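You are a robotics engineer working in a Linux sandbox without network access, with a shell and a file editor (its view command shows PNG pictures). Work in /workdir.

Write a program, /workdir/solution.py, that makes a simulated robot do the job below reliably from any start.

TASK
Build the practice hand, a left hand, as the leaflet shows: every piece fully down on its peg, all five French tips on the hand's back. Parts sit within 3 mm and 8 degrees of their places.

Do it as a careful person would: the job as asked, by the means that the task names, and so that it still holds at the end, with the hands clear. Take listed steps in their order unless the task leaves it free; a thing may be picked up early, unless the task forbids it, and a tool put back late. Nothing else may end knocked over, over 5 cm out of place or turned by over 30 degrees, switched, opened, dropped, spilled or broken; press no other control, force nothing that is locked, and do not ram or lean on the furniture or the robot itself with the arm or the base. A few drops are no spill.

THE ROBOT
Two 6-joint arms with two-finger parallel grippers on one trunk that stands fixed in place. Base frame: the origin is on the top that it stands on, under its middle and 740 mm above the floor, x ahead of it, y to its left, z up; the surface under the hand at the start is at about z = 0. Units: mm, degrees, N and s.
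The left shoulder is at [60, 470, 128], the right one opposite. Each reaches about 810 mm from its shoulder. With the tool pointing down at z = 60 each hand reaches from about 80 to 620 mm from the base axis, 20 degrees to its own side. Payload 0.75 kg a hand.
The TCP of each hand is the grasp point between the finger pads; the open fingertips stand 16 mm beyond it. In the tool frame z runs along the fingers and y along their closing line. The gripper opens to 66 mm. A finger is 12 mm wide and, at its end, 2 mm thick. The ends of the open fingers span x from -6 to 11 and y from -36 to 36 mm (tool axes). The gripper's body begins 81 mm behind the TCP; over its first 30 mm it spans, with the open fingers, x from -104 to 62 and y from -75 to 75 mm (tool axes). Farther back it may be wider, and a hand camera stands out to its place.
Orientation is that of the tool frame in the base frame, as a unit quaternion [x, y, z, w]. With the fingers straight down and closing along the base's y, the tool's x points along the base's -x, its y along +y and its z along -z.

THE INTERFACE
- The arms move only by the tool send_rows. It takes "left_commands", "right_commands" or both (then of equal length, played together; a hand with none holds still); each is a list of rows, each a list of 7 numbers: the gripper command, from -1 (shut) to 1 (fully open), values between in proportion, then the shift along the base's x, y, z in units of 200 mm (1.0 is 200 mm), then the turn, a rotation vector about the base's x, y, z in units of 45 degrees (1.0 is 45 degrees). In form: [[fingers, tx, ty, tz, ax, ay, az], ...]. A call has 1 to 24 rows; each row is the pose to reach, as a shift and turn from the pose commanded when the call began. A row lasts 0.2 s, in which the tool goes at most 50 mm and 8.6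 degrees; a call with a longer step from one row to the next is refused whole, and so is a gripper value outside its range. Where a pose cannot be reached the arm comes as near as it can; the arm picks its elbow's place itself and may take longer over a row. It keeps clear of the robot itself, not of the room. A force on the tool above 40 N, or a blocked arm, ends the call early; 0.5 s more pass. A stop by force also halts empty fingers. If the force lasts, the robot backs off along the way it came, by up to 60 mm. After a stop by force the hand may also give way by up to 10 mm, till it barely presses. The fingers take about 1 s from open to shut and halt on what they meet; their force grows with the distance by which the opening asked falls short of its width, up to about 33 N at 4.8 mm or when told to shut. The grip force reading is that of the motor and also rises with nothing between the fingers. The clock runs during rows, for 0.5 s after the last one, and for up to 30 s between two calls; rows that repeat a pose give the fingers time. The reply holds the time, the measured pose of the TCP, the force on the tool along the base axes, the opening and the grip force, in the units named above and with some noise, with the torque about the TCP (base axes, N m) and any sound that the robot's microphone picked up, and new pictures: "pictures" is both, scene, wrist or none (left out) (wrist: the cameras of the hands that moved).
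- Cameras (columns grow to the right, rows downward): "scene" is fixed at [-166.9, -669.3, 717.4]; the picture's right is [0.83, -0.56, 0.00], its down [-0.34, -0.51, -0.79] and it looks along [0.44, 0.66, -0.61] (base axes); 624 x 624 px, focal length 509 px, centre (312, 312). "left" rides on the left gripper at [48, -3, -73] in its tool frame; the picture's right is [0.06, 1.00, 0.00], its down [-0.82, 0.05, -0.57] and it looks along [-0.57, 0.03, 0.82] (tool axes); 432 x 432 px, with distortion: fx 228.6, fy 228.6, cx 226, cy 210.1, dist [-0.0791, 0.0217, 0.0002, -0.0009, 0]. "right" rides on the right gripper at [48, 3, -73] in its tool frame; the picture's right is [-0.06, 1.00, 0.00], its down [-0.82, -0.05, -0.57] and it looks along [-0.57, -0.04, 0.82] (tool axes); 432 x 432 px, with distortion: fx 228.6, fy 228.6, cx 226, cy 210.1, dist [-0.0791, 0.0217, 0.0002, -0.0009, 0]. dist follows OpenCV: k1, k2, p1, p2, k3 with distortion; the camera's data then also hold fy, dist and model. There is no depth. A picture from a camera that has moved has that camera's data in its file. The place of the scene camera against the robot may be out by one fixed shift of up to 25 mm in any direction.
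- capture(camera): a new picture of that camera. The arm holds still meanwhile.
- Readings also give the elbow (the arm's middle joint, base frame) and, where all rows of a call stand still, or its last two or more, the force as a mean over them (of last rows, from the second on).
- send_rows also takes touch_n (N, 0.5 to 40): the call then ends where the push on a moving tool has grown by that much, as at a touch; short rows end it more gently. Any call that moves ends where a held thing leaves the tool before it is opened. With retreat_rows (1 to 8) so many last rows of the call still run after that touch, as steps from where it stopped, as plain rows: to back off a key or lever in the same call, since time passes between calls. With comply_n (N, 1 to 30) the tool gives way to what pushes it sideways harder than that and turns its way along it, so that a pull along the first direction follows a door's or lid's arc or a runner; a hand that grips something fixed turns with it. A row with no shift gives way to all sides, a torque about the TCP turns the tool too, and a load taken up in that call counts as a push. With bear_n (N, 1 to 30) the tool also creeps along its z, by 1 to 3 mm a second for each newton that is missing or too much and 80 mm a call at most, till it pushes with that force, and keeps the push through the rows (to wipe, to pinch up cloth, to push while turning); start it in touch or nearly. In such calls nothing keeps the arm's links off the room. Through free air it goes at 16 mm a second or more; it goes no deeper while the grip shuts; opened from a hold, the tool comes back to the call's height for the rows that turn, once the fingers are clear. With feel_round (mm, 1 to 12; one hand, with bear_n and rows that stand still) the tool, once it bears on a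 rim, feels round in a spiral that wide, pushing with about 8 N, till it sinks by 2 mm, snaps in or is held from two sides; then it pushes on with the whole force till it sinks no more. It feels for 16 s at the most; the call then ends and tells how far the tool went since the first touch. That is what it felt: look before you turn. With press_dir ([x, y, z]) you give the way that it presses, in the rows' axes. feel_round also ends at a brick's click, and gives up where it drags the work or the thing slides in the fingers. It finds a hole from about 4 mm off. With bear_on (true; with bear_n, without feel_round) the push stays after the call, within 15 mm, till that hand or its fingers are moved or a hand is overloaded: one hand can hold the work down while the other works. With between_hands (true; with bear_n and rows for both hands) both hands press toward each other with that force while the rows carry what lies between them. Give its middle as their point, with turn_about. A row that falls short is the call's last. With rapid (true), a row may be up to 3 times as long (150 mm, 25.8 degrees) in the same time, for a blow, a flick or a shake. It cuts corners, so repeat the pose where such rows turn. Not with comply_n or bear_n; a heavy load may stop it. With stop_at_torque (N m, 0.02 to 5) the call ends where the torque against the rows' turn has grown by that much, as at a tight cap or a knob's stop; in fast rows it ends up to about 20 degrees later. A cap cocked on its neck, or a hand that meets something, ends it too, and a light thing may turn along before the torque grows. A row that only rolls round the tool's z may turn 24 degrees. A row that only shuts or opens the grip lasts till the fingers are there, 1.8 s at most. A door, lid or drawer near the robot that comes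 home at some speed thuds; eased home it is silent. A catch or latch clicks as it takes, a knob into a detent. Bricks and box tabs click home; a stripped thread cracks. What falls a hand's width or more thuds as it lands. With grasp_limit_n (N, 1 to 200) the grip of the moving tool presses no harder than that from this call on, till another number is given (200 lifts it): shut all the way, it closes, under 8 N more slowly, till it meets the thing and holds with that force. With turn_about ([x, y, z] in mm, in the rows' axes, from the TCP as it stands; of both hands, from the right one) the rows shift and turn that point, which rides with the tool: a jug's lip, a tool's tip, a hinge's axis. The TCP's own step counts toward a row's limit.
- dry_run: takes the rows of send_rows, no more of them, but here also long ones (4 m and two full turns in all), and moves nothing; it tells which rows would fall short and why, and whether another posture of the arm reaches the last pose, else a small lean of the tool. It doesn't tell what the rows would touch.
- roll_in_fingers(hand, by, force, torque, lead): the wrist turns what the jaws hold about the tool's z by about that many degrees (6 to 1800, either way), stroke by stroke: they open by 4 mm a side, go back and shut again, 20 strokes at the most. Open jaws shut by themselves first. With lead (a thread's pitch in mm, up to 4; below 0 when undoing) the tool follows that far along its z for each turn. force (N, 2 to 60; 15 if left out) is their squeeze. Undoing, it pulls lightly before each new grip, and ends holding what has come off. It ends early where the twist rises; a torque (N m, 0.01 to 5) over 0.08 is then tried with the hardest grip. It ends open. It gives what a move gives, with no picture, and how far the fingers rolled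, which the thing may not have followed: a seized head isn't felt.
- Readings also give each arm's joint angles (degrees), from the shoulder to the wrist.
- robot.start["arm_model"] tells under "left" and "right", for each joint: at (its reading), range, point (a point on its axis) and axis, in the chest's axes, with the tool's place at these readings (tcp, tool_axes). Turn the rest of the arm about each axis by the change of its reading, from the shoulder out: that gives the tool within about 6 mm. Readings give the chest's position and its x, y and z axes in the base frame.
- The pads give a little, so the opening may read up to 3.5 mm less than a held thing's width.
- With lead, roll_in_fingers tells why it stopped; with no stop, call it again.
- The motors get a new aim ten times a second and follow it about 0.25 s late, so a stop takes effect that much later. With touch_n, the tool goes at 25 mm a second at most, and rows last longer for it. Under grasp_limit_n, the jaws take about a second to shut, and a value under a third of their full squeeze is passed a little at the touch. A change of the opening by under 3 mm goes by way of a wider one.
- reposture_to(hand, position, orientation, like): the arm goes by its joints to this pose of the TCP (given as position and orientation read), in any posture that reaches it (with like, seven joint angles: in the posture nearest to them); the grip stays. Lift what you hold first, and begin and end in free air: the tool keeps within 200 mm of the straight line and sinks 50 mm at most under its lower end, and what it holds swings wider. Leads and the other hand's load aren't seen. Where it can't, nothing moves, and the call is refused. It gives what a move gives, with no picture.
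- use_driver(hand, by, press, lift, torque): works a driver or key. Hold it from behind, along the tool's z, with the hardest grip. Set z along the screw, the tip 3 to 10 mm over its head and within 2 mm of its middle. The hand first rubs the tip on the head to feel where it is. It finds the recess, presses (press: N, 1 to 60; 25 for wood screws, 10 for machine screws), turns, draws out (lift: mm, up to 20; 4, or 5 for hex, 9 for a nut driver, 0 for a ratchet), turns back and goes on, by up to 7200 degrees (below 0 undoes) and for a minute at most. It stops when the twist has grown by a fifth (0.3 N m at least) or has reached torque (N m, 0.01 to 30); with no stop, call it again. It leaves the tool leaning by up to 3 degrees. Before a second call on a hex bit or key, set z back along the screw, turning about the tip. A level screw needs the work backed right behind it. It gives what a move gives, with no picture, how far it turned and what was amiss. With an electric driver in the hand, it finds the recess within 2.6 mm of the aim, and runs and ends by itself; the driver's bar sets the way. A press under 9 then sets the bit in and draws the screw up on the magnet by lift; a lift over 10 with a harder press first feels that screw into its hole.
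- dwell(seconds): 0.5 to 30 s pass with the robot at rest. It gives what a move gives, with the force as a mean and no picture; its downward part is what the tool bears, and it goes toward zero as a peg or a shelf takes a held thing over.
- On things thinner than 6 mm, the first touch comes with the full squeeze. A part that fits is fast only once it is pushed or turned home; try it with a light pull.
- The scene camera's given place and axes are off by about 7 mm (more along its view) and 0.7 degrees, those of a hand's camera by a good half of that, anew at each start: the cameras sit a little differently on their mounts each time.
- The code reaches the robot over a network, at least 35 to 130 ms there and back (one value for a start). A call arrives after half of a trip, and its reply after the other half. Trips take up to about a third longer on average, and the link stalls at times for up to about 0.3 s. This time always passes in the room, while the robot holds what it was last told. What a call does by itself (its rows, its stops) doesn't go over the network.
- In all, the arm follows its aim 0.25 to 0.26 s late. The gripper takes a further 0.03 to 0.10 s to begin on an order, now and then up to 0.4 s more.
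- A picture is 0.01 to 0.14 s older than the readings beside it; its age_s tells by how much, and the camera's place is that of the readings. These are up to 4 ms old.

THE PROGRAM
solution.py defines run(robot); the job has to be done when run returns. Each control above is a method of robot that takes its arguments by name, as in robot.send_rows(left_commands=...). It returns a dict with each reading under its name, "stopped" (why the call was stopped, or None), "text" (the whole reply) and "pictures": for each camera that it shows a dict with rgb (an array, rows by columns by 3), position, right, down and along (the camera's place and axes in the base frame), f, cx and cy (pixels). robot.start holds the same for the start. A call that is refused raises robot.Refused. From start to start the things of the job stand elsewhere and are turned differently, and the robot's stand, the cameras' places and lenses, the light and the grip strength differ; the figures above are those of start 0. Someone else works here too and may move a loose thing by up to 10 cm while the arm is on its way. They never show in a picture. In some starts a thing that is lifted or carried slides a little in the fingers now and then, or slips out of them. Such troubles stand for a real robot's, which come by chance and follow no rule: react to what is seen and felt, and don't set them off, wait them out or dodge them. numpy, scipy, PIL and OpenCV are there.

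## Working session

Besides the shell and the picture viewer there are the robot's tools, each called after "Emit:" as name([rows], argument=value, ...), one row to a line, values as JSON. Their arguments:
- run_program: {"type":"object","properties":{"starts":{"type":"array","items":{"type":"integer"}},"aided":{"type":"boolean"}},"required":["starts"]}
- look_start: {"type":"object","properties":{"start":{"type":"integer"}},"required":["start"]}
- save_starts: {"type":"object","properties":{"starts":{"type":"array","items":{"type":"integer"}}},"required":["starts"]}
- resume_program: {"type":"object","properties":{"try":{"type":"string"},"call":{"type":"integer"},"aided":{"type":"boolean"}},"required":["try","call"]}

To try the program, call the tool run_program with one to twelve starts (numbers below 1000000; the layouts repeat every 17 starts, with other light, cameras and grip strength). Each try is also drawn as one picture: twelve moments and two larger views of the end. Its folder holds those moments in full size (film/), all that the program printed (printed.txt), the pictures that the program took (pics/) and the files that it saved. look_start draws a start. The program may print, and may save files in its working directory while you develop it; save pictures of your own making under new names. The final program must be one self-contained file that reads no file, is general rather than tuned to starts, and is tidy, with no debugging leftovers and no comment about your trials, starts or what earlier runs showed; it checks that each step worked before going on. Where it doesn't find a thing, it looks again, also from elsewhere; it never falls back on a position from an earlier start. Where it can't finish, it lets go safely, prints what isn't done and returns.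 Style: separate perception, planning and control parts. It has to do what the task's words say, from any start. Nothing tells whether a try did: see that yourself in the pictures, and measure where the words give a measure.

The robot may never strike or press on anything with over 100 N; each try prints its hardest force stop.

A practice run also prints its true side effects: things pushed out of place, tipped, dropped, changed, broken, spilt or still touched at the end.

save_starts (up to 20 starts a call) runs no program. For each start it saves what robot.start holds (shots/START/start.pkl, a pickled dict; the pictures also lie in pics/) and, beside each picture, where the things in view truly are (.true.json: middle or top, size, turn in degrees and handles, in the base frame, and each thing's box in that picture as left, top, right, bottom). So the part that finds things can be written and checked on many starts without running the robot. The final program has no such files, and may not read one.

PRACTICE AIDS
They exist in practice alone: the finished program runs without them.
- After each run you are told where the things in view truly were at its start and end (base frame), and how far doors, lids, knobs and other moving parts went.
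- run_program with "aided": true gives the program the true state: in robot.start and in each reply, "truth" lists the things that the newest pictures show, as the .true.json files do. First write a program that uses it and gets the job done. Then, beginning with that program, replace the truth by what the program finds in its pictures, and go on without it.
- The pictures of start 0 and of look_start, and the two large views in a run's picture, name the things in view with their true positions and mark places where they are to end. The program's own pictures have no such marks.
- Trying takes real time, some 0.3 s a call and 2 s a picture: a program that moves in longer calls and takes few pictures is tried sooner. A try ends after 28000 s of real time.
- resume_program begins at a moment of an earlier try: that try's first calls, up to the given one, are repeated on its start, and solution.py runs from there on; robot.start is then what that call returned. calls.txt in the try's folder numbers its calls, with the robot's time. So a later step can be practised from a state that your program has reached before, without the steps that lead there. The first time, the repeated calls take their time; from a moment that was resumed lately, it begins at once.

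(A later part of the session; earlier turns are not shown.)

```bash
cd /workdir; cat src/a_geometry.py src/b_models.py
```

```text
"""Builds the practice hand: wrist, cuff, palm, finger joints and tips, each pushed down on its peg.

Parts of this file: geometry, models, perception, planning, control, the job.
Lengths are in mm and angles in radians, unless a name says otherwise. A pose is a 4 x 4 matrix.
"""
import functools
import itertools

import cv2
import numpy as np
from scipy.optimize import least_squares
from scipy.spatial import ConvexHull
from scipy.spatial.distance import cdist
from scipy.spatial.transform import Rotation

# ======================================================================================== geometry

DEG = np.pi / 180
HANDS = ("left", "right")
SIDE = {"left": -1, "right": 1}
VERBOSE = [1]  #dbg
log = lambda *a, level=1: print(*a) if level <= VERBOSE[0] else None  #dbg
keep = lambda *a: None  #dbg
tw = lambda t: ' '.join('%.1f' % v for v in t / [1, 1, 1, DEG, DEG, DEG])  #dbg


def shift(x=0.0, y=0.0, z=0.0):
    pose = np.eye(4)
    pose[:3, 3] = x, y, z
    return pose


def turn(axis, angle):
    pose = np.eye(4)
    i, j = (axis + 1) % 3, (axis + 2) % 3
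    pose[i, i] = pose[j, j] = np.cos(angle)
    pose[j, i] = np.sin(angle)
    pose[i, j] = -pose[j, i]
    return pose


def make_pose(rotation, position):
    pose = np.eye(4)
    pose[:3, :3], pose[:3, 3] = rotation, position
    return pose


def inverse(pose):
    return make_pose(pose[:3, :3].T, -pose[:3, :3].T @ pose[:3, 3])


def carry(pose, points):
    return np.asarray(points, float) @ pose[:3, :3].T + pose[:3, 3]


def nudge(twist):
    """The pose of a small shift and rotation vector."""
    return make_pose(cv2.Rodrigues(np.array(twist[3:], float))[0], twist[:3])


def twist_of(pose):
    return np.r_[pose[:3, 3], Rotation.from_matrix(pose[:3, :3]).as_rotvec()]


def adjoint(pose):
    """Takes a twist in the pose's own axes to the outer frame."""
    rotation, (x, y, z) = pose[:3, :3], pose[:3, 3]
    matrix = np.zeros((6, 6))
    matrix[:3, :3] = matrix[3:, 3:] = rotation
    matrix[:3, 3:] = np.array([[0, -z, y], [z, 0, -x], [-y, x, 0]]) @ rotation
    return matrix


def gap_between(a, b):
    """Distance and angle between two poses."""
    twist = twist_of(inverse(a) @ b)
    return np.linalg.norm(twist[:3]), np.linalg.norm(twist[3:])


def blend(a, b, share):
    twist = twist_of(inverse(a) @ b)
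    return a @ nudge(twist * share)


def unit(vector):
    return np.asarray(vector, float) / max(np.linalg.norm(vector), 1e-9)


def wrap(angle, period=2 * np.pi):
    return (angle + period / 2) % period - period / 2


def yaw_of(pose):
    return np.arctan2(pose[1, 0], pose[0, 0])


def lean_of(pose):
    return np.arccos(np.clip(pose[2, 2], -1, 1))


SHOULDER = {hand: np.array([60.0, -470.0 * SIDE[hand], 128.0]) for hand in HANDS}
UPPER_ARM, FOREARM, HAND_LENGTH = (59.55, 0.0, 300.0), 300.0, 199.7
JOINT_AXES = (2, 1, 1, 2, 1, 2)


def joint_frames(hand, joints):
    """The frame behind each joint, and that of the tool."""
    links = (SHOULDER[hand], (0, 0, 0), UPPER_ARM, (0, 0, FOREARM), (0, 0, 0), (0, 0, 0))
    pose, frames = np.eye(4), []
    for link, axis, angle in zip(links, JOINT_AXES, joints):
        pose = pose @ shift(*link) @ turn(axis, angle * (SIDE[hand] if axis == 2 else 1))
        frames.append(pose)
    return frames + [pose @ shift(z=HAND_LENGTH)]


def tool_pose(hand, joints):
    return joint_frames(hand, joints)[-1]


def joint_twists(hand, frames):
    """Column by column, the twist (base frame) that each joint gives."""
    columns = []
    for frame, axis in zip(frames, JOINT_AXES):
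        direction = frame[:3, axis] * (SIDE[hand] if axis == 2 else 1)
        x, y, z = frame[:3, 3]
        a, b, c = direction
        columns.append((y * c - z * b, z * a - x * c, x * b - y * a, a, b, c))
    return np.array(columns).T


def joints_for(hand, poses):
    """Joint angles (elbow up, wrist bent down) that give one or many tool poses; nan out of reach."""
    x, y, z = np.moveaxis(poses[..., :3, 3] - poses[..., :3, 2] * HAND_LENGTH - SHOULDER[hand], -1, 0)
    upper, crook = np.hypot(UPPER_ARM[0], UPPER_ARM[2]), np.arctan2(UPPER_ARM[0], UPPER_ARM[2])
    cosine = (x * x + y * y + z * z - upper ** 2 - FOREARM ** 2) / (2 * upper * FOREARM)
    bend, swing = np.arccos(np.where(abs(cosine) > 1, np.nan, cosine)), np.arctan2(y, x)
    raised = np.arctan2(np.hypot(x, y), z) - np.arctan2(FOREARM * np.sin(bend), upper + FOREARM * np.cos(bend))
    cs, ss, cp, sp = np.cos(swing), np.sin(swing), np.cos(raised + bend), np.sin(raised + bend)
    rest = np.einsum("ij...,...jk->ik...", [[cs * cp, ss * cp, -sp], [-ss, cs, 0 * cs], [cs * sp, ss * sp, cp]],
                     poses[..., :3, :3])
    side = SIDE[hand]
    return np.stack([side * swing, raised - crook, bend + crook, side * np.arctan2(rest[1, 2], rest[0, 2]),
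                     np.arccos(np.clip(rest[2, 2], -1, 1)), side * np.arctan2(rest[2, 1], -rest[2, 0])], -1)
# ========================================================================================== models
# Every thing is a list of convex solids. A piece's origin is the middle of its socket's mouth,
# z runs up the hand, x toward the thumb, and the back of the hand faces -y.

SKIN, WHITE, PINK, GOLD, DARK, TEAL, GREY, JAW = range(8)
BOARD_SIZE, BOARD_TOP = (309.0, 659.5), 6.0
STUDS = [(x, y, 8, 3) for x in (100, 15.5, -69) for y in (118, 174, 230, 286)]
STUDS += [(-80, -141, 9, 4), (-80, -221, 9, 4), (106, -196, 12, 7), (28, -150, 12, 7)]
FINGER_PEG, THUMB_PEG, WRIST_PEG = (8.35, 5.65, 11.0), (11.2, 7.25, 12.0), (22.1, 12.05, 18.0)
KNUCKLES = [shift(x, 0, z) @ turn(1, splay * DEG)
            for x, z, splay in ((-34.5, 74, -9.3), (-12, 84, -2.7), (10.5, 88, 1.8), (33, 83, 7.7))]
THUMB_ROOT = shift(54, 0, 44) @ turn(1, 26.7 * DEG)


class Solid:
    """A convex solid of one stuff."""

    def __init__(self, points, stuff=GREY, traced=True):
        self.points, self.stuff, self.traced = np.array(points, float), stuff, traced
        self.planes = np.unique(ConvexHull(self.points).equations.round(4), axis=0).astype(np.float32)
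        self.middle = (self.points.min(0) + self.points.max(0)) / 2
        self.radius = np.linalg.norm(self.points - self.middle, axis=1).max()

    def entry(self, eye, rays):
        """How far along each ray it is entered; inf where the ray misses."""
        slope = self.planes[:, :3] @ rays.T.astype(np.float32)
        height = (self.planes[:, :3] @ eye.astype(np.float32) + self.planes[:, 3])[:, None]
        with np.errstate(divide="ignore", invalid="ignore"):
            reach = -height / slope
        near = np.where(slope < 0, reach, 0).max(0)
        far = np.where(slope >= 0, reach, np.inf).min(0)
        return np.where(near < far, near, np.inf)

    def distance(self, points):
        """A lower bound of each point's distance; below zero inside."""
        return (np.float32(points) @ self.planes[:, :3].T + self.planes[:, 3]).max(1)


def oval(a, b, z, x=0.0, y=0.0, power=2.28, count=28):
    angles = np.arange(count) * 2 * np.pi / count
    ring = np.c_[np.cos(angles), np.sin(angles)]
    return np.c_[np.sign(ring) * abs(ring) ** (2 / power) * (a, b) + (x, y), np.full(count, z)]


def loft(rings, **style):
    return np.vstack([oval(*ring, **style) for ring in rings])


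def box(xs, ys, zs):
    return np.array(list(itertools.product(xs, ys, zs)), float)


def peg(size, seat):
    width, depth, height = size
    rings = [box((inset - width / 2, width / 2 - inset), (inset - depth / 2, depth / 2 - inset), (z,))
             for inset, z in ((0, -0.5), (0, height - 2.5), (1.25, height))]
    return Solid(carry(seat, np.vstack(rings)), WHITE)


def joint_solids(rings, height, peg_size):
    return [Solid(loft(rings[:3]), SKIN), Solid(loft(rings[2:]), SKIN), peg(peg_size, shift(z=height))]


def tip_solids(rings, nail, curve):
    def patch(rows, across):
        return [(u * half, curve * (u * half) ** 2 - back + thick, z)
                for half, back, z in rows for u in across for thick in (0, 0.8)]
    return [Solid(loft(rings), SKIN), Solid(patch(nail[:3], (-1, -0.5, 0, 0.5, 1)), PINK),
            Solid(patch(nail[2:], (-1, -0.5, 0)), WHITE), Solid(patch(nail[2:], (0, 0.5, 1)), WHITE)]


def palm_solids():
    rings = ((21.9, 17.1, 0), (31.5, 16.6, 18), (40.8, 14.9, 45), (42, 13.1, 62), (39.7, 10.7, 71), (26.7, 4.9, 77, 6.3))
    solids = [Solid(loft(rings, power=2.98, count=36), SKIN)]
    for seat in KNUCKLES:
        knuckle = loft(((9.2, 8.8, -0.2), (10.1, 11.3, -7.2), (10.2, 12.8, -17.2)))
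        solids += [Solid(carry(seat, knuckle), SKIN), peg(FINGER_PEG, seat)]
    ball = loft(((11.2, 10.4, -0.3), (14.8, 14.5, -20.3), (11.8, 13.6, -35.3), (4.6, 5.2, -45.3)))
    return solids + [Solid(carry(THUMB_ROOT, ball), SKIN), peg(THUMB_PEG, THUMB_ROOT)]


def cuff_solids(count=24):
    rings = np.array([oval(33.7 - wall, 26.55 - wall, z, power=2, count=count) for wall in (0, 3) for z in (0, 12)])
    return [Solid(rings[:, [n, (n + 1) % count]].reshape(-1, 3), GOLD) for n in range(count)]


def board_solids():
    xs, ys = np.linspace(-0.5, 0.5, 5) * BOARD_SIZE[0], np.linspace(-0.5, 0.5, 9) * BOARD_SIZE[1]
    return [Solid(box(xs[i:i + 2], ys[j:j + 2], (0, BOARD_TOP)), TEAL, i in (0, 3) or j in (0, 7))
            for i in range(4) for j in range(8)]


SHAPES = {
    "board": board_solids(),
    "stand": [Solid(loft(((61.8, 61.8, 0), (61.8, 61.8, 11.3), (50, 50, 15), (30, 30, 17.8)), power=2, count=48), DARK),
              peg(WRIST_PEG, shift(z=18))],
    "wrist piece": joint_solids(((28, 20.8, 0), (27, 20, 10.9), (26.5, 19.8, 26.1), (24.8, 17.3, 43.5)), 44, WRIST_PEG),
    "cuff": cuff_solids(),
    "palm": palm_solids(),
    "thumb joint": joint_solids(((11.5, 10.4, 0), (11.2, 10.3, 6.9), (10.95, 10.2, 16.5), (11.1, 9.85, 27.5)), 28, THUMB_PEG),
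    "long joint": joint_solids(((9.35, 8.9, 0), (9.1, 8.7, 8.9), (9.05, 8.75, 21.4), (8.95, 8.55, 35.7)), 36, FINGER_PEG),
    "short joint": joint_solids(((8.7, 8.3, 0), (8.8, 8.35, 5.2), (8.6, 8.25, 12.5), (8.3, 7.8, 20.8)), 21, FINGER_PEG),
    "fingertip": tip_solids(
        ((8.1, 7.7, 0), (8.45, 7.55, 8.6), (8.1, 7.1, 15.3), (7.05, 5.9, 20.2, 0, -0.15), (5.45, 4.6, 23.2, 0, -0.25),
         (1.1, 1.2, 24.7, 0, -0.3)),
        ((3, 8, 8.3), (6.6, 8.6, 14.4), (6.9, 8.55, 23.6), (6, 8.1, 27.3), (2.6, 8.2, 31)), 0.075),
    "thumb tip": tip_solids(
        ((10.75, 9.75, 0), (11.3, 9.65, 10.2), (10.7, 8.9, 18), (9.1, 6.9, 23.8), (7, 5.35, 27.3), (1, 1, 29)),
        ((4.1, 10.1, 10.1), (8.5, 10.4, 15.6), (8.7, 10.5, 27.3), (7.5, 10.1, 31.5), (3.2, 10.1, 35.5)), 0.05),
}

NEEDED = {"wrist piece": 1, "cuff": 1, "palm": 1, "thumb joint": 1, "long joint": 4, "short joint": 4, "thumb tip": 1,
          "fingertip": 4}
EITHER_WAY = ("wrist piece", "cuff", "thumb joint", "long joint", "short joint")
SHEET = turn(1, 30 * DEG)
LEAFLET = Solid(carry(SHEET, box((0, 8), (-216, 216), (0, 304))))
LEAFLET_BLOTS = ((159.5, 189.5, 36, 13), (-19, 24.5, 30, 11), (-131.5, 63.5, 45, 45))
MAST = [Solid(loft(((44, 44, 0), (44, 44, 45)), power=2, count=12)),
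        Solid(loft(((24, 24, 45), (24, 24, 100, -5)), power=2, count=12)),
        Solid(loft(((24, 24, 100, -5), (24, 24, 470, -170)), power=2, count=12))]


def thinned(points, spacing):
    return points[np.unique(np.round(points / spacing), axis=0, return_index=True)[1]]


def skin_points(solids, spacing):
    """Points all over the solids."""
    points = []
    for solid in solids:
        for a, b, c in solid.points[ConvexHull(solid.points).simplices]:
            count = int(max(np.linalg.norm(a - b), np.linalg.norm(a - c), np.linalg.norm(b - c)) / spacing) + 1
            points += [(a * i + b * j + c * (count - i - j)) / count for i in range(count + 1) for j in range(count + 1 - i)]
    return thinned(np.array(points), spacing)


CLOUDS = {kind: skin_points(solids, {"stand": 14, "palm": 7, "wrist piece": 8}.get(kind, 5))
          for kind, solids in SHAPES.items() if kind != "board"}
CORNERS = {kind: np.vstack([solid.points for solid in solids]) for kind, solids in SHAPES.items()}
HULLS = {kind: Solid(thinned(cloud, 7)) for kind, cloud in CLOUDS.items()}
MIDDLES = {kind: cloud.mean(0) for kind, cloud in CLOUDS.items()}
CORES = {kind: np.vstack([0.65 * thinned(solid.points, 6) + 0.35 * solid.middle
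                          for solid in SHAPES[kind] if solid.stuff in (SKIN, GOLD)]) for kind in NEEDED}


def floor_under(board, points, rim=0.0):
    """The height of the board or the table at these points."""
    return BOARD_TOP * (abs(carry(inverse(board), points)[..., :2]) < np.array(BOARD_SIZE) / 2 + rim).all(-1)


def stands(pose):
    return lean_of(pose) < 30 * DEG


OPEN = 66.0
JAW_RINGS = ((-1.3, 8.6, 0.05, 1.7, 16.8), (-19.6, 19.1, 5.15, 24.6, -35))


def jaw_solids(side):
    """The wedge of one finger and the carriage behind it, from the plane in which the tips meet."""
    wedge = np.vstack([box((x0, x1), (side * y0, side * y1), (z,)) for x0, x1, y0, y1, z in JAW_RINGS])
    root = np.vstack([box((-21, 21), (side * 4.5, side * 48), (-38,)), box((-31, 25), (side * 6.5, side * 48), (-75,))])
    return [Solid(wedge, JAW), Solid(root, JAW, False)]


JAWS = {side: jaw_solids(side) for side in (-1, 1)}
```

```bash
cd /workdir; cat src/c_tracing.py src/d_belief.py src/e_world.py
```

```text
# ============================================================================ perception: pictures


def soft(value, level, width):
    return 1 / (1 + np.exp(np.clip((level - value) / width, -30, 30)))


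def likeness(rgb):
    """For each colour, how much it looks like each stuff (last axis)."""
    r, g, b = rgb[..., 0], rgb[..., 1], rgb[..., 2]
    red, yellow, light = (r - g) / (r + g + 20), (g - b) / (g + b + 20), (r + g + b) / 3
    warm, teal = soft(red + yellow, 0.15, 0.02), soft(-red, 0.09, 0.02)
    gold = soft(yellow - 1.6 * red, 0.08, 0.025) * warm
    pink = soft(0.35 * red - yellow, 0.0, 0.012) * soft(red, 0.09, 0.015)
    plain, bright = (1 - warm) * (1 - teal) * (1 - pink), soft(light, 55, 6)
    return np.stack([warm * (1 - gold) * (1 - pink) * soft(r, 38, 4), plain * bright, pink, gold * soft(r, 38, 4),
                     plain * soft(-light, -105, 10), teal, plain * bright, soft(-np.maximum(r, g), -48, 5)], -1)


def white_balance(images):
    """The gains that make the table and the walls grey."""
    colours = np.vstack([image[::3, ::3].reshape(-1, 3) for image in images]).astype(float)
    colours = colours[(colours.min(1) > 95) & (colours.max(1) < 245)]
    casts, cast = np.log(colours[:, [0, 2]] / colours[:, 1:2]), np.array([0.02, -0.05])
    for radius in (0.3, 0.15, 0.06, 0.04):
        near = casts[np.linalg.norm(casts - cast, axis=1) < radius]
        cast = np.median(near, 0) if len(near) else cast
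    return np.exp(-np.float32([cast[0], 0, cast[1]]))


def edge_channels():
    """For an edge from one stuff to another: the mix of red, green and blue that falls there, and by how much."""
    table = np.zeros((8, 8, 4), np.float32)
    for stuffs, others, mix, step in (
            ((SKIN,), (WHITE, TEAL, GREY, DARK), (1, 0, -1), 45),
            ((GOLD,), (WHITE, TEAL, GREY, DARK), (0.5, 0.5, -1), 45),
            ((GOLD,), (SKIN,), (-0.5, 1.5, -1), 40),
            ((SKIN,), (PINK,), (-0.3, 1.3, -1), 18),
            ((PINK,), (WHITE, TEAL, GREY), (1, -1, 0), 30),
            ((WHITE,), (TEAL, DARK), (1, 0, 0), 60),
            ((TEAL,), (DARK,), (-1, 0.5, 0.5), 22),
            ((GREY,), (TEAL, DARK), (1, 0, 0), 70)):
        for a, b in itertools.product(stuffs, others):
            table[a, b], table[b, a] = (*mix, step), (*np.negative(mix), step)
    table[JAW, [SKIN, WHITE, TEAL, GREY]] = (0, -0.5, -0.5, 40)
    return table


CHANNELS = edge_channels()


class Picture:
    """An image with its lens. Places in it are given as xy: x / z and y / z in the camera's axes."""

    def __init__(self, shot, balance):
        self.image, self.balance = cv2.GaussianBlur(np.ascontiguousarray(shot["rgb"]), (0, 0), 0.5), balance
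        self.focal = np.array([shot["f"], shot.get("fy", shot["f"])])
        self.centre = np.array([shot["cx"], shot["cy"]])
        self.dist = np.array(shot.get("dist", np.zeros(5)), float)
        self.size, self.pixel = len(self.image), 1 / shot["f"]

    def pixels(self, xy):
        k1, k2, p1, p2, k3 = self.dist
        x, y = xy[..., 0], xy[..., 1]
        r2 = x * x + y * y
        gain = 1 + r2 * (k1 + r2 * (k2 + r2 * k3))
        bent = np.stack([x * gain + 2 * p1 * x * y + p2 * (r2 + 2 * x * x),
                         y * gain + p1 * (r2 + 2 * y * y) + 2 * p2 * x * y], -1)
        return bent * self.focal + self.centre

    def shows(self, xy, margin=4):
        uv = self.pixels(xy)
        return (abs(xy).max(-1) < 1.2) & (uv.min(-1) > margin) & (uv.max(-1) < self.size - 1 - margin)

    def colours(self, xy):
        """The colours at a two-dimensional array of places."""
        uv = self.pixels(xy).astype(np.float32)
        return cv2.remap(self.image, uv[..., 0], uv[..., 1], cv2.INTER_LINEAR, borderMode=cv2.BORDER_REPLICATE) * self.balance


def first_hits(placed, rays):
    """Depth and stuff of what each ray meets first, of solids with their poses in the camera's axes."""
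    depth, stuff = np.full(len(rays), np.inf), np.full(len(rays), GREY)
    ways = rays / np.linalg.norm(rays, axis=1, keepdims=True)
    for solid, pose in placed:
        middle = pose[:3, :3] @ solid.middle + pose[:3, 3]
        room = middle @ middle - solid.radius ** 2
        near = np.flatnonzero(ways @ middle > np.sqrt(room)) if room > 0 else np.arange(len(rays))
        if len(near):
            entry = solid.entry(-pose[:3, :3].T @ pose[:3, 3], rays[near] @ pose[:3, :3])
            first = entry < depth[near]
            depth[near[first]], stuff[near[first]] = entry[first], solid.stuff
    return depth, stuff


def outline(solid, pose, step):
    """Points along a solid's outline (camera's axes) with the outward normal in the picture."""
    seen = carry(pose, solid.points)
    if seen[:, 2].min() < 12:
        return np.zeros((0, 5))
    xy = seen[:, :2] / seen[:, 2:]
    if (xy.min(0) > 1.1).any() or (xy.max(0) < -1.1).any():
        return np.zeros((0, 5))
    ring = cv2.convexHull(np.float32(xy * 100), returnPoints=False)[:, 0]
    after = np.r_[ring[1:], ring[0]]
    sides = xy[after] - xy[ring]
    lengths = np.hypot(sides[:, 0], sides[:, 1]) + 1e-12
    ends = np.cumsum(lengths)
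    count = int(min(max(ends[-1] / step, 10), 140))
    along = (np.arange(count) + 0.5) * ends[-1] / count
    k = np.searchsorted(ends, along)
    a, b, share = seen[ring[k]], seen[after[k]], 1 - (ends[k] - along) / lengths[k]
    share = share * a[:, 2] / (share * a[:, 2] + (1 - share) * b[:, 2])
    return np.column_stack([a + share[:, None] * (b - a), sides[k, 1] / lengths[k], -sides[k, 0] / lengths[k]])


def find_edges(picture, xy, normals, inner, outer, reach):
    """How many pixels along each normal the picture shows an edge between these stuffs, and how clearly."""
    steps = np.arange(-int(2 * reach) - 6, int(2 * reach) + 7) * 0.5
    strips = picture.colours(xy[:, None] + normals[:, None] * (steps * picture.pixel)[:, None])
    channel = CHANNELS[inner, outer]
    level = np.einsum("nkc,nc->nk", strips, channel[:, :3]) / channel[:, 3:]
    fall = level[:, 4:-8] - level[:, 8:-4]
    shade = np.clip(np.maximum(strips[:, 2:-10], strips[:, 10:-2]).max(2) / 130, 0.35, 1)
    like = likeness(strips)
    own = np.take_along_axis(like, inner[:, None, None], 2)[..., 0]
    other = np.take_along_axis(like, outer[:, None, None], 2)[..., 0]
    against_anything = (np.isin(inner, (SKIN, GOLD, JAW)) & (outer != PINK))[:, None]
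    other = np.where(against_anything, 1 - own, other + 0.5 * (1 - own) * (inner == WHITE)[:, None] * like[..., TEAL])
    fits = np.maximum(own[:, 1:-11], own[:, 3:-9]) * np.maximum(other[:, 9:-3], other[:, 11:-1])
    peak = np.zeros(fall.shape, bool)
    peak[:, 1:-1] = (fall[:, 1:-1] >= fall[:, :-2]) & (fall[:, 1:-1] > fall[:, 2:])
    quality, at = np.clip(fall / shade / 0.45, 0, 1) * fits * peak, steps[6:-6]
    best = np.clip(np.argmax(quality * np.exp(-0.7 * (at / reach) ** 2), 1), 1, len(at) - 2)
    rows = np.arange(len(xy))
    a, b, c = fall[rows, best - 1], fall[rows, best], fall[rows, best + 1]
    return at[best] + 0.5 * np.clip(0.5 * (a - c) / np.minimum(a - 2 * b + c, -1e-6), -1, 1), quality[rows, best]


class Edges:
    """The visible outline of one thing in one picture, and where the picture has it."""

    def __init__(self, points, normals, offsets, quality, pixel):
        self.points, self.normals, self.offsets, self.quality, self.pixel = points, normals, offsets, quality, pixel

    def agreement(self, slack=1.0):
        """The share of the outline that lies on edges of the picture."""
        return float(np.mean(np.minimum(self.quality / 0.4, 1) * np.exp(-0.5 * (self.offsets / slack) ** 2)))

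    def equations(self, slack):
        """Normal equations for the thing's twist in the camera's axes."""
        depth = self.points[:, 2:]
        across = np.c_[self.normals, -(self.normals * self.points[:, :2] / depth).sum(1)] / depth / self.pixel
        slopes = np.c_[across, np.cross(self.points, across)]
        weights = (self.quality > 0.2) * self.quality / (1 + (self.offsets / slack) ** 2) / (0.3 + slack) ** 2
        return slopes.T @ (slopes * weights[:, None]), slopes.T @ (self.offsets * weights)


def trace(picture, things, wanted, reach):
    """Edges for the wanted keys of things, a dict of (solids, pose in the camera's axes)."""
    step = max(2.5, reach / 4) * picture.pixel
    rows = [np.c_[ring, np.tile((n, solid.stuff), (len(ring), 1))]
            for n, key in enumerate(wanted) for solid in things[key][0] if solid.traced
            for ring in [outline(solid, things[key][1], step)] if len(ring)]
    rows = np.vstack(rows + [np.zeros((0, 7))])
    rows = rows[picture.shows(rows[:, :2] / rows[:, 2:3])]
    xy, normals, count = rows[:, :2] / rows[:, 2:3], rows[:, 3:5], len(rows)
    aside = 1.5 * picture.pixel * normals
    depth, stuff = first_hits([(solid, pose) for solids, pose in things.values() for solid in solids],
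                              np.c_[np.vstack([xy, xy - aside, xy + aside]), np.ones(3 * count)])
    inner, outer = rows[:, 6].astype(int), stuff[2 * count:]
    keep = (depth[:count] > rows[:, 2] - 1) & (depth[2 * count:] > rows[:, 2] - 6)
    keep &= (stuff[count:2 * count] == inner) & (CHANNELS[inner, outer, 3] > 0)
    if not keep.any():
        return {}
    rows = rows[keep]
    offsets, quality = find_edges(picture, xy[keep], normals[keep], inner[keep], outer[keep], reach)
    return {key: Edges(rows[own, :3], rows[own, 3:5], offsets[own], quality[own], picture.pixel)
            for n, key in enumerate(wanted) for own in [rows[:, 5] == n] if own.sum() >= 6}


# ============================================================================== perception: belief
# One Gaussian covers the errors of the arms' readings, the cameras' mounts and the poses of all things.


def spread(across, up, lean, spin):
    """Standard deviations of a twist, from mm and degrees."""
    return np.array([across, across, up, lean * DEG, lean * DEG, spin * DEG])


class Belief:
    SLOTS = 96

    def __init__(self):
        self.mean, self.cov = np.zeros(6 * self.SLOTS), np.zeros((6 * self.SLOTS, 6 * self.SLOTS))
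        self.free = [slice(6 * n, 6 * n + 6) for n in reversed(range(self.SLOTS))]

    def claim(self, deviations):
        slot = self.free.pop()
        self.reset(slot, np.diag(np.square(deviations)))
        return slot

    def reset(self, slot, cov=0.0):
        self.mean[slot] = self.cov[slot] = self.cov[:, slot] = 0
        self.cov[slot, slot] = cov

    def release(self, slot):
        self.reset(slot)
        self.free.append(slot)

    def follow(self, slot, share, deviations):
        """A new slot that keeps a share of what is known of another."""
        new = self.free.pop()
        self.mean[new] = share * self.mean[slot]
        self.cov[new] = share * self.cov[slot]
        self.cov[:, new] = share * self.cov[:, slot]
        self.cov[new, new] += (1 - share ** 2) * np.diag(np.square(deviations))
        return new

    def settle(self, measure, stages):
        """Takes in a measurement, which gives normal equations at the present mean for each stage."""
        live = np.flatnonzero(np.diag(self.cov))
        pairs = np.ix_(live, live)
        start, prior = self.mean[live], self.cov[pairs]
        for stage in stages:
            weight, pull = measure(stage)
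            system = np.eye(len(live)) + prior @ weight[pairs]
            self.mean[live] = start + np.linalg.solve(system, prior @ (pull[live] + weight[pairs] @ (self.mean[live] - start)))
        after = np.linalg.solve(system, prior)
        self.cov[pairs] = (after + after.T) / 2


class Frame:
    """An uncertain pose, fixed to the room, to another frame or to an arm's tool."""

    def __init__(self, belief, parent, pose, deviations):
        self.belief, self.parent, self.anchor, self.slot = belief, parent, pose, belief.claim(deviations)

    def locate(self, stances=None):
        """The pose in the room, and its twist for each unknown."""
        outer, slopes = self.parent.locate(stances) if self.parent else (np.eye(4), np.zeros((6, len(self.belief.mean))))
        anchor = outer @ self.anchor
        pose = anchor @ nudge(self.belief.mean[self.slot])
        slopes[:, self.slot] += adjoint(make_pose(anchor[:3, :3], pose[:3, 3]))
        return pose, slopes

    @property
    def pose(self):
        return self.locate()[0]

    @property
    def local(self):
        return self.anchor @ nudge(self.belief.mean[self.slot])

    def put(self, parent, pose, deviations, axes=np.eye(4)):
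        """Forgets what was known. The deviations hold about axes given in the frame's own."""
        self.parent, self.anchor = parent, pose
        self.belief.reset(self.slot)
        self.loosen(deviations, axes)

    def loosen(self, deviations, axes=np.eye(4)):
        root = adjoint(axes) * deviations
        self.belief.cov[self.slot, self.slot] += root @ root.T


class Stance:
    """An arm's readings at one moment, with the part of their error that changes from place to place."""

    def __init__(self, joints, opening, slot):
        self.joints, self.opening, self.slot = joints, opening, slot


class Tool:
    """Where an arm's tool truly is, given the readings of its motors."""
    MASSES = ((1, (30, 0, 170), 1.0), (2, (0, 0, 130), 0.7), (5, (0, 0, 90), 0.9))
    GIVE = np.array([0, 0, 0.07, 0.2, 0.03, 0]) * DEG
    USUAL_TORQUE = np.array([0, 6.0, 3.4, 0, 0, 0])
    WOBBLE = spread(0.5, 0.5, 0.15, 0.2)

    def __init__(self, belief, hand, joints, opening):
        self.belief, self.hand = belief, hand
        self.offsets = belief.claim(np.array([2, 2, 2, 2.5, 2.5, 2.5]) * DEG)
        self.give = belief.claim(np.array([0, 0.02, 0.05, 0.12, 0.1, 0]) * DEG)
        self.foot = Frame(belief, None, shift(*SHOULDER[hand]), spread(5, 3, 0.4, 0))
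        self.stance = Stance(joints, opening, belief.claim(self.WOBBLE))

    def moved(self, joints, opening):
        """Starts a new stance and returns the old one."""
        old = self.stance
        share = 0.995 * np.exp(-(np.linalg.norm(joints - old.joints) / (22 * DEG)) ** 1.5)
        self.stance = Stance(joints, opening, self.belief.follow(old.slot, share, self.WOBBLE))
        return old

    def torques(self, joints):
        frames = joint_frames(self.hand, joints)
        twists, torques = joint_twists(self.hand, frames), -self.USUAL_TORQUE
        for link, middle, mass in self.MASSES:
            x, y, _ = carry(frames[link], middle)
            torques[:link + 1] -= (twists[2] + twists[3] * y - twists[4] * x)[:link + 1] * mass * 9.81e-3
        return torques

    def bent(self, joints):
        mean = self.belief.mean
        return joints + mean[self.offsets] + (self.GIVE + mean[self.give]) * self.torques(joints)

    def root(self):
        return self.foot.local @ shift(*-SHOULDER[self.hand])

    def locate(self, stances=None):
        stance = stances[self.hand] if stances else self.stance
        frames, root, slopes = joint_frames(self.hand, self.bent(stance.joints)), self.root(), self.foot.locate()[1]
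        slopes[:, self.offsets] = adjoint(root) @ joint_twists(self.hand, frames)
        slopes[:, self.give] = slopes[:, self.offsets] * self.torques(stance.joints)
        slopes[:, stance.slot] = adjoint(root @ frames[-1])
        return root @ frames[-1] @ nudge(self.belief.mean[stance.slot]), slopes

    @property
    def pose(self):
        return self.locate()[0]

    def pose_at(self, joints):
        return self.root() @ tool_pose(self.hand, self.bent(joints))

    def rough_readings(self, poses):
        """The readings for many poses at once, leaving out how the links give."""
        return joints_for(self.hand, inverse(self.root()) @ poses) - self.belief.mean[self.offsets]

    def readings_for(self, pose, nearby=False):
        """The readings at which the tool has this pose. Nearby, the present local error holds too."""
        rough = self.rough_readings(pose @ inverse(nudge(self.belief.mean[self.stance.slot])) if nearby else pose)
        return 2 * rough + self.belief.mean[self.offsets] - self.bent(rough)


class Thing(Frame):
    inspected, failures = False, 0

    def __init__(self, belief, kind, parent, pose, deviations):
        super().__init__(belief, parent, pose, deviations)
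        self.kind, self.solids = kind, SHAPES[kind]

    @property
    def middle(self):
        return carry(self.pose, MIDDLES[self.kind])


class View:
    """A picture, the camera that took it and the stances of both arms at that time."""

    def __init__(self, picture, camera, stances):
        self.picture, self.camera, self.stances, self.edges = picture, camera, stances, {}

    @property
    def pose(self):
        return self.camera.locate(self.stances)[0]


def blurred(weight, pull, pose, size, slack):
    """Weakens normal equations by what a model and a picture cannot tell about a thing at this pose."""
    middle = pose[:3, 3]
    far = np.linalg.norm(middle)
    floor = np.diag(spread(0.0006 * far, 0.0006 * far, 8 / size, 8 / size) ** 2)
    floor[:3, :3] += np.outer(middle, middle) * (0.0006 * far / size) ** 2
    lever = adjoint(shift(*middle))
    system = np.eye(6) + weight @ lever @ floor @ lever.T * (slack / 0.5) ** 2
    return np.linalg.solve(system, weight), np.linalg.solve(system, pull)


def shot_pose(shot):
    return make_pose(Rotation.from_matrix(np.c_[shot["right"], shot["down"], shot["along"]]).as_matrix(), shot["position"])


def read_pose(reply, hand):
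    return make_pose(Rotation.from_quat(reply[hand + "_orientation"]).as_matrix(), reply[hand + "_position"])


def read_joints(reply, hand):
    return np.delete(reply[hand + "_joint angles"], 2) * DEG


COARSE = ((40, 16), (30, 10), (20, 6), (12, 3), (7, 1.5), (4, 0.8), (3, 0.5))
MEDIUM = ((12, 5), (8, 2.5), (5, 1.2), (3, 0.6), (2, 0.5))
FINE = ((5, 2), (3, 1), (2, 0.5), (2, 0.5))


class World:
    """What is believed of the robot and of the things, and how pictures correct it."""

    def __init__(self, start):
        self.belief = Belief()
        self.tools = {hand: Tool(self.belief, hand, read_joints(start, hand), start[hand + "_gripper_width"]) for hand in HANDS}
        self.cameras = {"scene": Frame(self.belief, None, shot_pose(start["pictures"]["scene"]), spread(17, 20, 0.7, 0.7))}
        for hand in HANDS:
            mount = inverse(read_pose(start, hand)) @ shot_pose(start["pictures"][hand])
            self.cameras[hand] = Frame(self.belief, self.tools[hand], mount, spread(4, 5, 0.35, 0.35))
        self.balance = {name: white_balance([shot["rgb"]]) for name, shot in start["pictures"].items()}
        self.things, self.views, self.old_stances = [], [], []
        self.board = self.stand = self.leaflet = None
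        self.clutter = np.zeros((0, 4))

    def add(self, kind, parent, pose, deviations):
        self.things.append(Thing(self.belief, kind, parent, pose, deviations))
        return self.things[-1]

    def remove(self, thing):
        self.things.remove(thing)
        self.belief.release(thing.slot)

    def loose(self):
        return [thing for thing in self.things if thing.kind in NEEDED and not thing.parent]

    def open_table(self, points):
        """Whether points lie on the table, and not under the leaflet, on an arm's foot or on a cloth."""
        x, y, _ = np.moveaxis(carry(inverse(self.leaflet), points), -1, 0)
        free = (abs(x + 183) < 340) & (abs(points[..., 1]) < 530) & ~((x > 0) & (abs(y) < 220))
        for a, b, _, radius in [(*SHOULDER[hand], 105) for hand in HANDS] + list(self.clutter):
            free &= np.hypot(points[..., 0] - a, points[..., 1] - b) > radius
        return free

    def note(self, hand, joints, opening):
        """Takes in an arm's newest readings."""
        tool = self.tools[hand]
        self.old_stances.append(tool.moved(joints, opening))
        used = [stance for view in self.views for stance in view.stances.values()]
        for stance in [stance for stance in self.old_stances if stance not in used]:
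            self.old_stances.remove(stance)
            self.belief.release(stance.slot)

    def view(self, name, shot):
        """Keeps a new picture until forget_views."""
        stances = {hand: tool.stance for hand, tool in self.tools.items()}
        self.views.append(View(Picture(shot, self.balance[name]), self.cameras[name], stances))
        return self.views[-1]

    def forget_views(self):
        self.views = []

    def arrange(self, view):
        """Things and jaws in a view: solids and pose in the camera's axes, and that pose's twist for each unknown."""
        camera, camera_slopes = view.camera.locate(view.stances)
        back = inverse(camera)
        located = {thing: (thing.solids, *thing.locate(view.stances)) for thing in self.things}
        for hand, tool in self.tools.items():
            pose, slopes = tool.locate(view.stances)
            for side, solids in JAWS.items():
                located[hand, side] = solids, pose @ shift(y=side * view.stances[hand].opening / 2), slopes
        into_camera = adjoint(back)
        return ({key: (solids, back @ pose) for key, (solids, pose, _) in located.items()},
                {key: into_camera @ (slopes - camera_slopes) for key, (_, _, slopes) in located.items()})

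    def check(self, views, stages):
        """Fits all things and jaws to the views."""
        self.fit(views, [*self.things, *itertools.product(HANDS, JAWS)], stages)

    def fit(self, views, wanted, stages):
        """Corrects the belief till the outlines of the wanted things lie on the edges in the views."""
        def measure(stage):
            reach, slack = stage
            count = len(self.belief.mean)
            left, right, pull = [np.zeros((1, count))], [np.zeros((1, count))], np.zeros(count)
            for view in views:
                scene, slopes = self.arrange(view)
                view.edges = trace(view.picture, scene, wanted, reach)
                for key, edges in view.edges.items():
                    middle = edges.points.mean(0)
                    size = max(np.linalg.norm(edges.points - middle, axis=1).mean(), 5)
                    weight, push = blurred(*edges.equations(slack), shift(*middle), size, slack)
                    trust = soft(edges.agreement(2 * slack), 0.3, 0.06)
                    left.append(slopes[key])
                    right.append(trust * weight @ slopes[key])
                    pull += trust * push @ slopes[key]
            return np.vstack(left).T @ np.vstack(right), pull
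        self.belief.settle(measure, stages)
```

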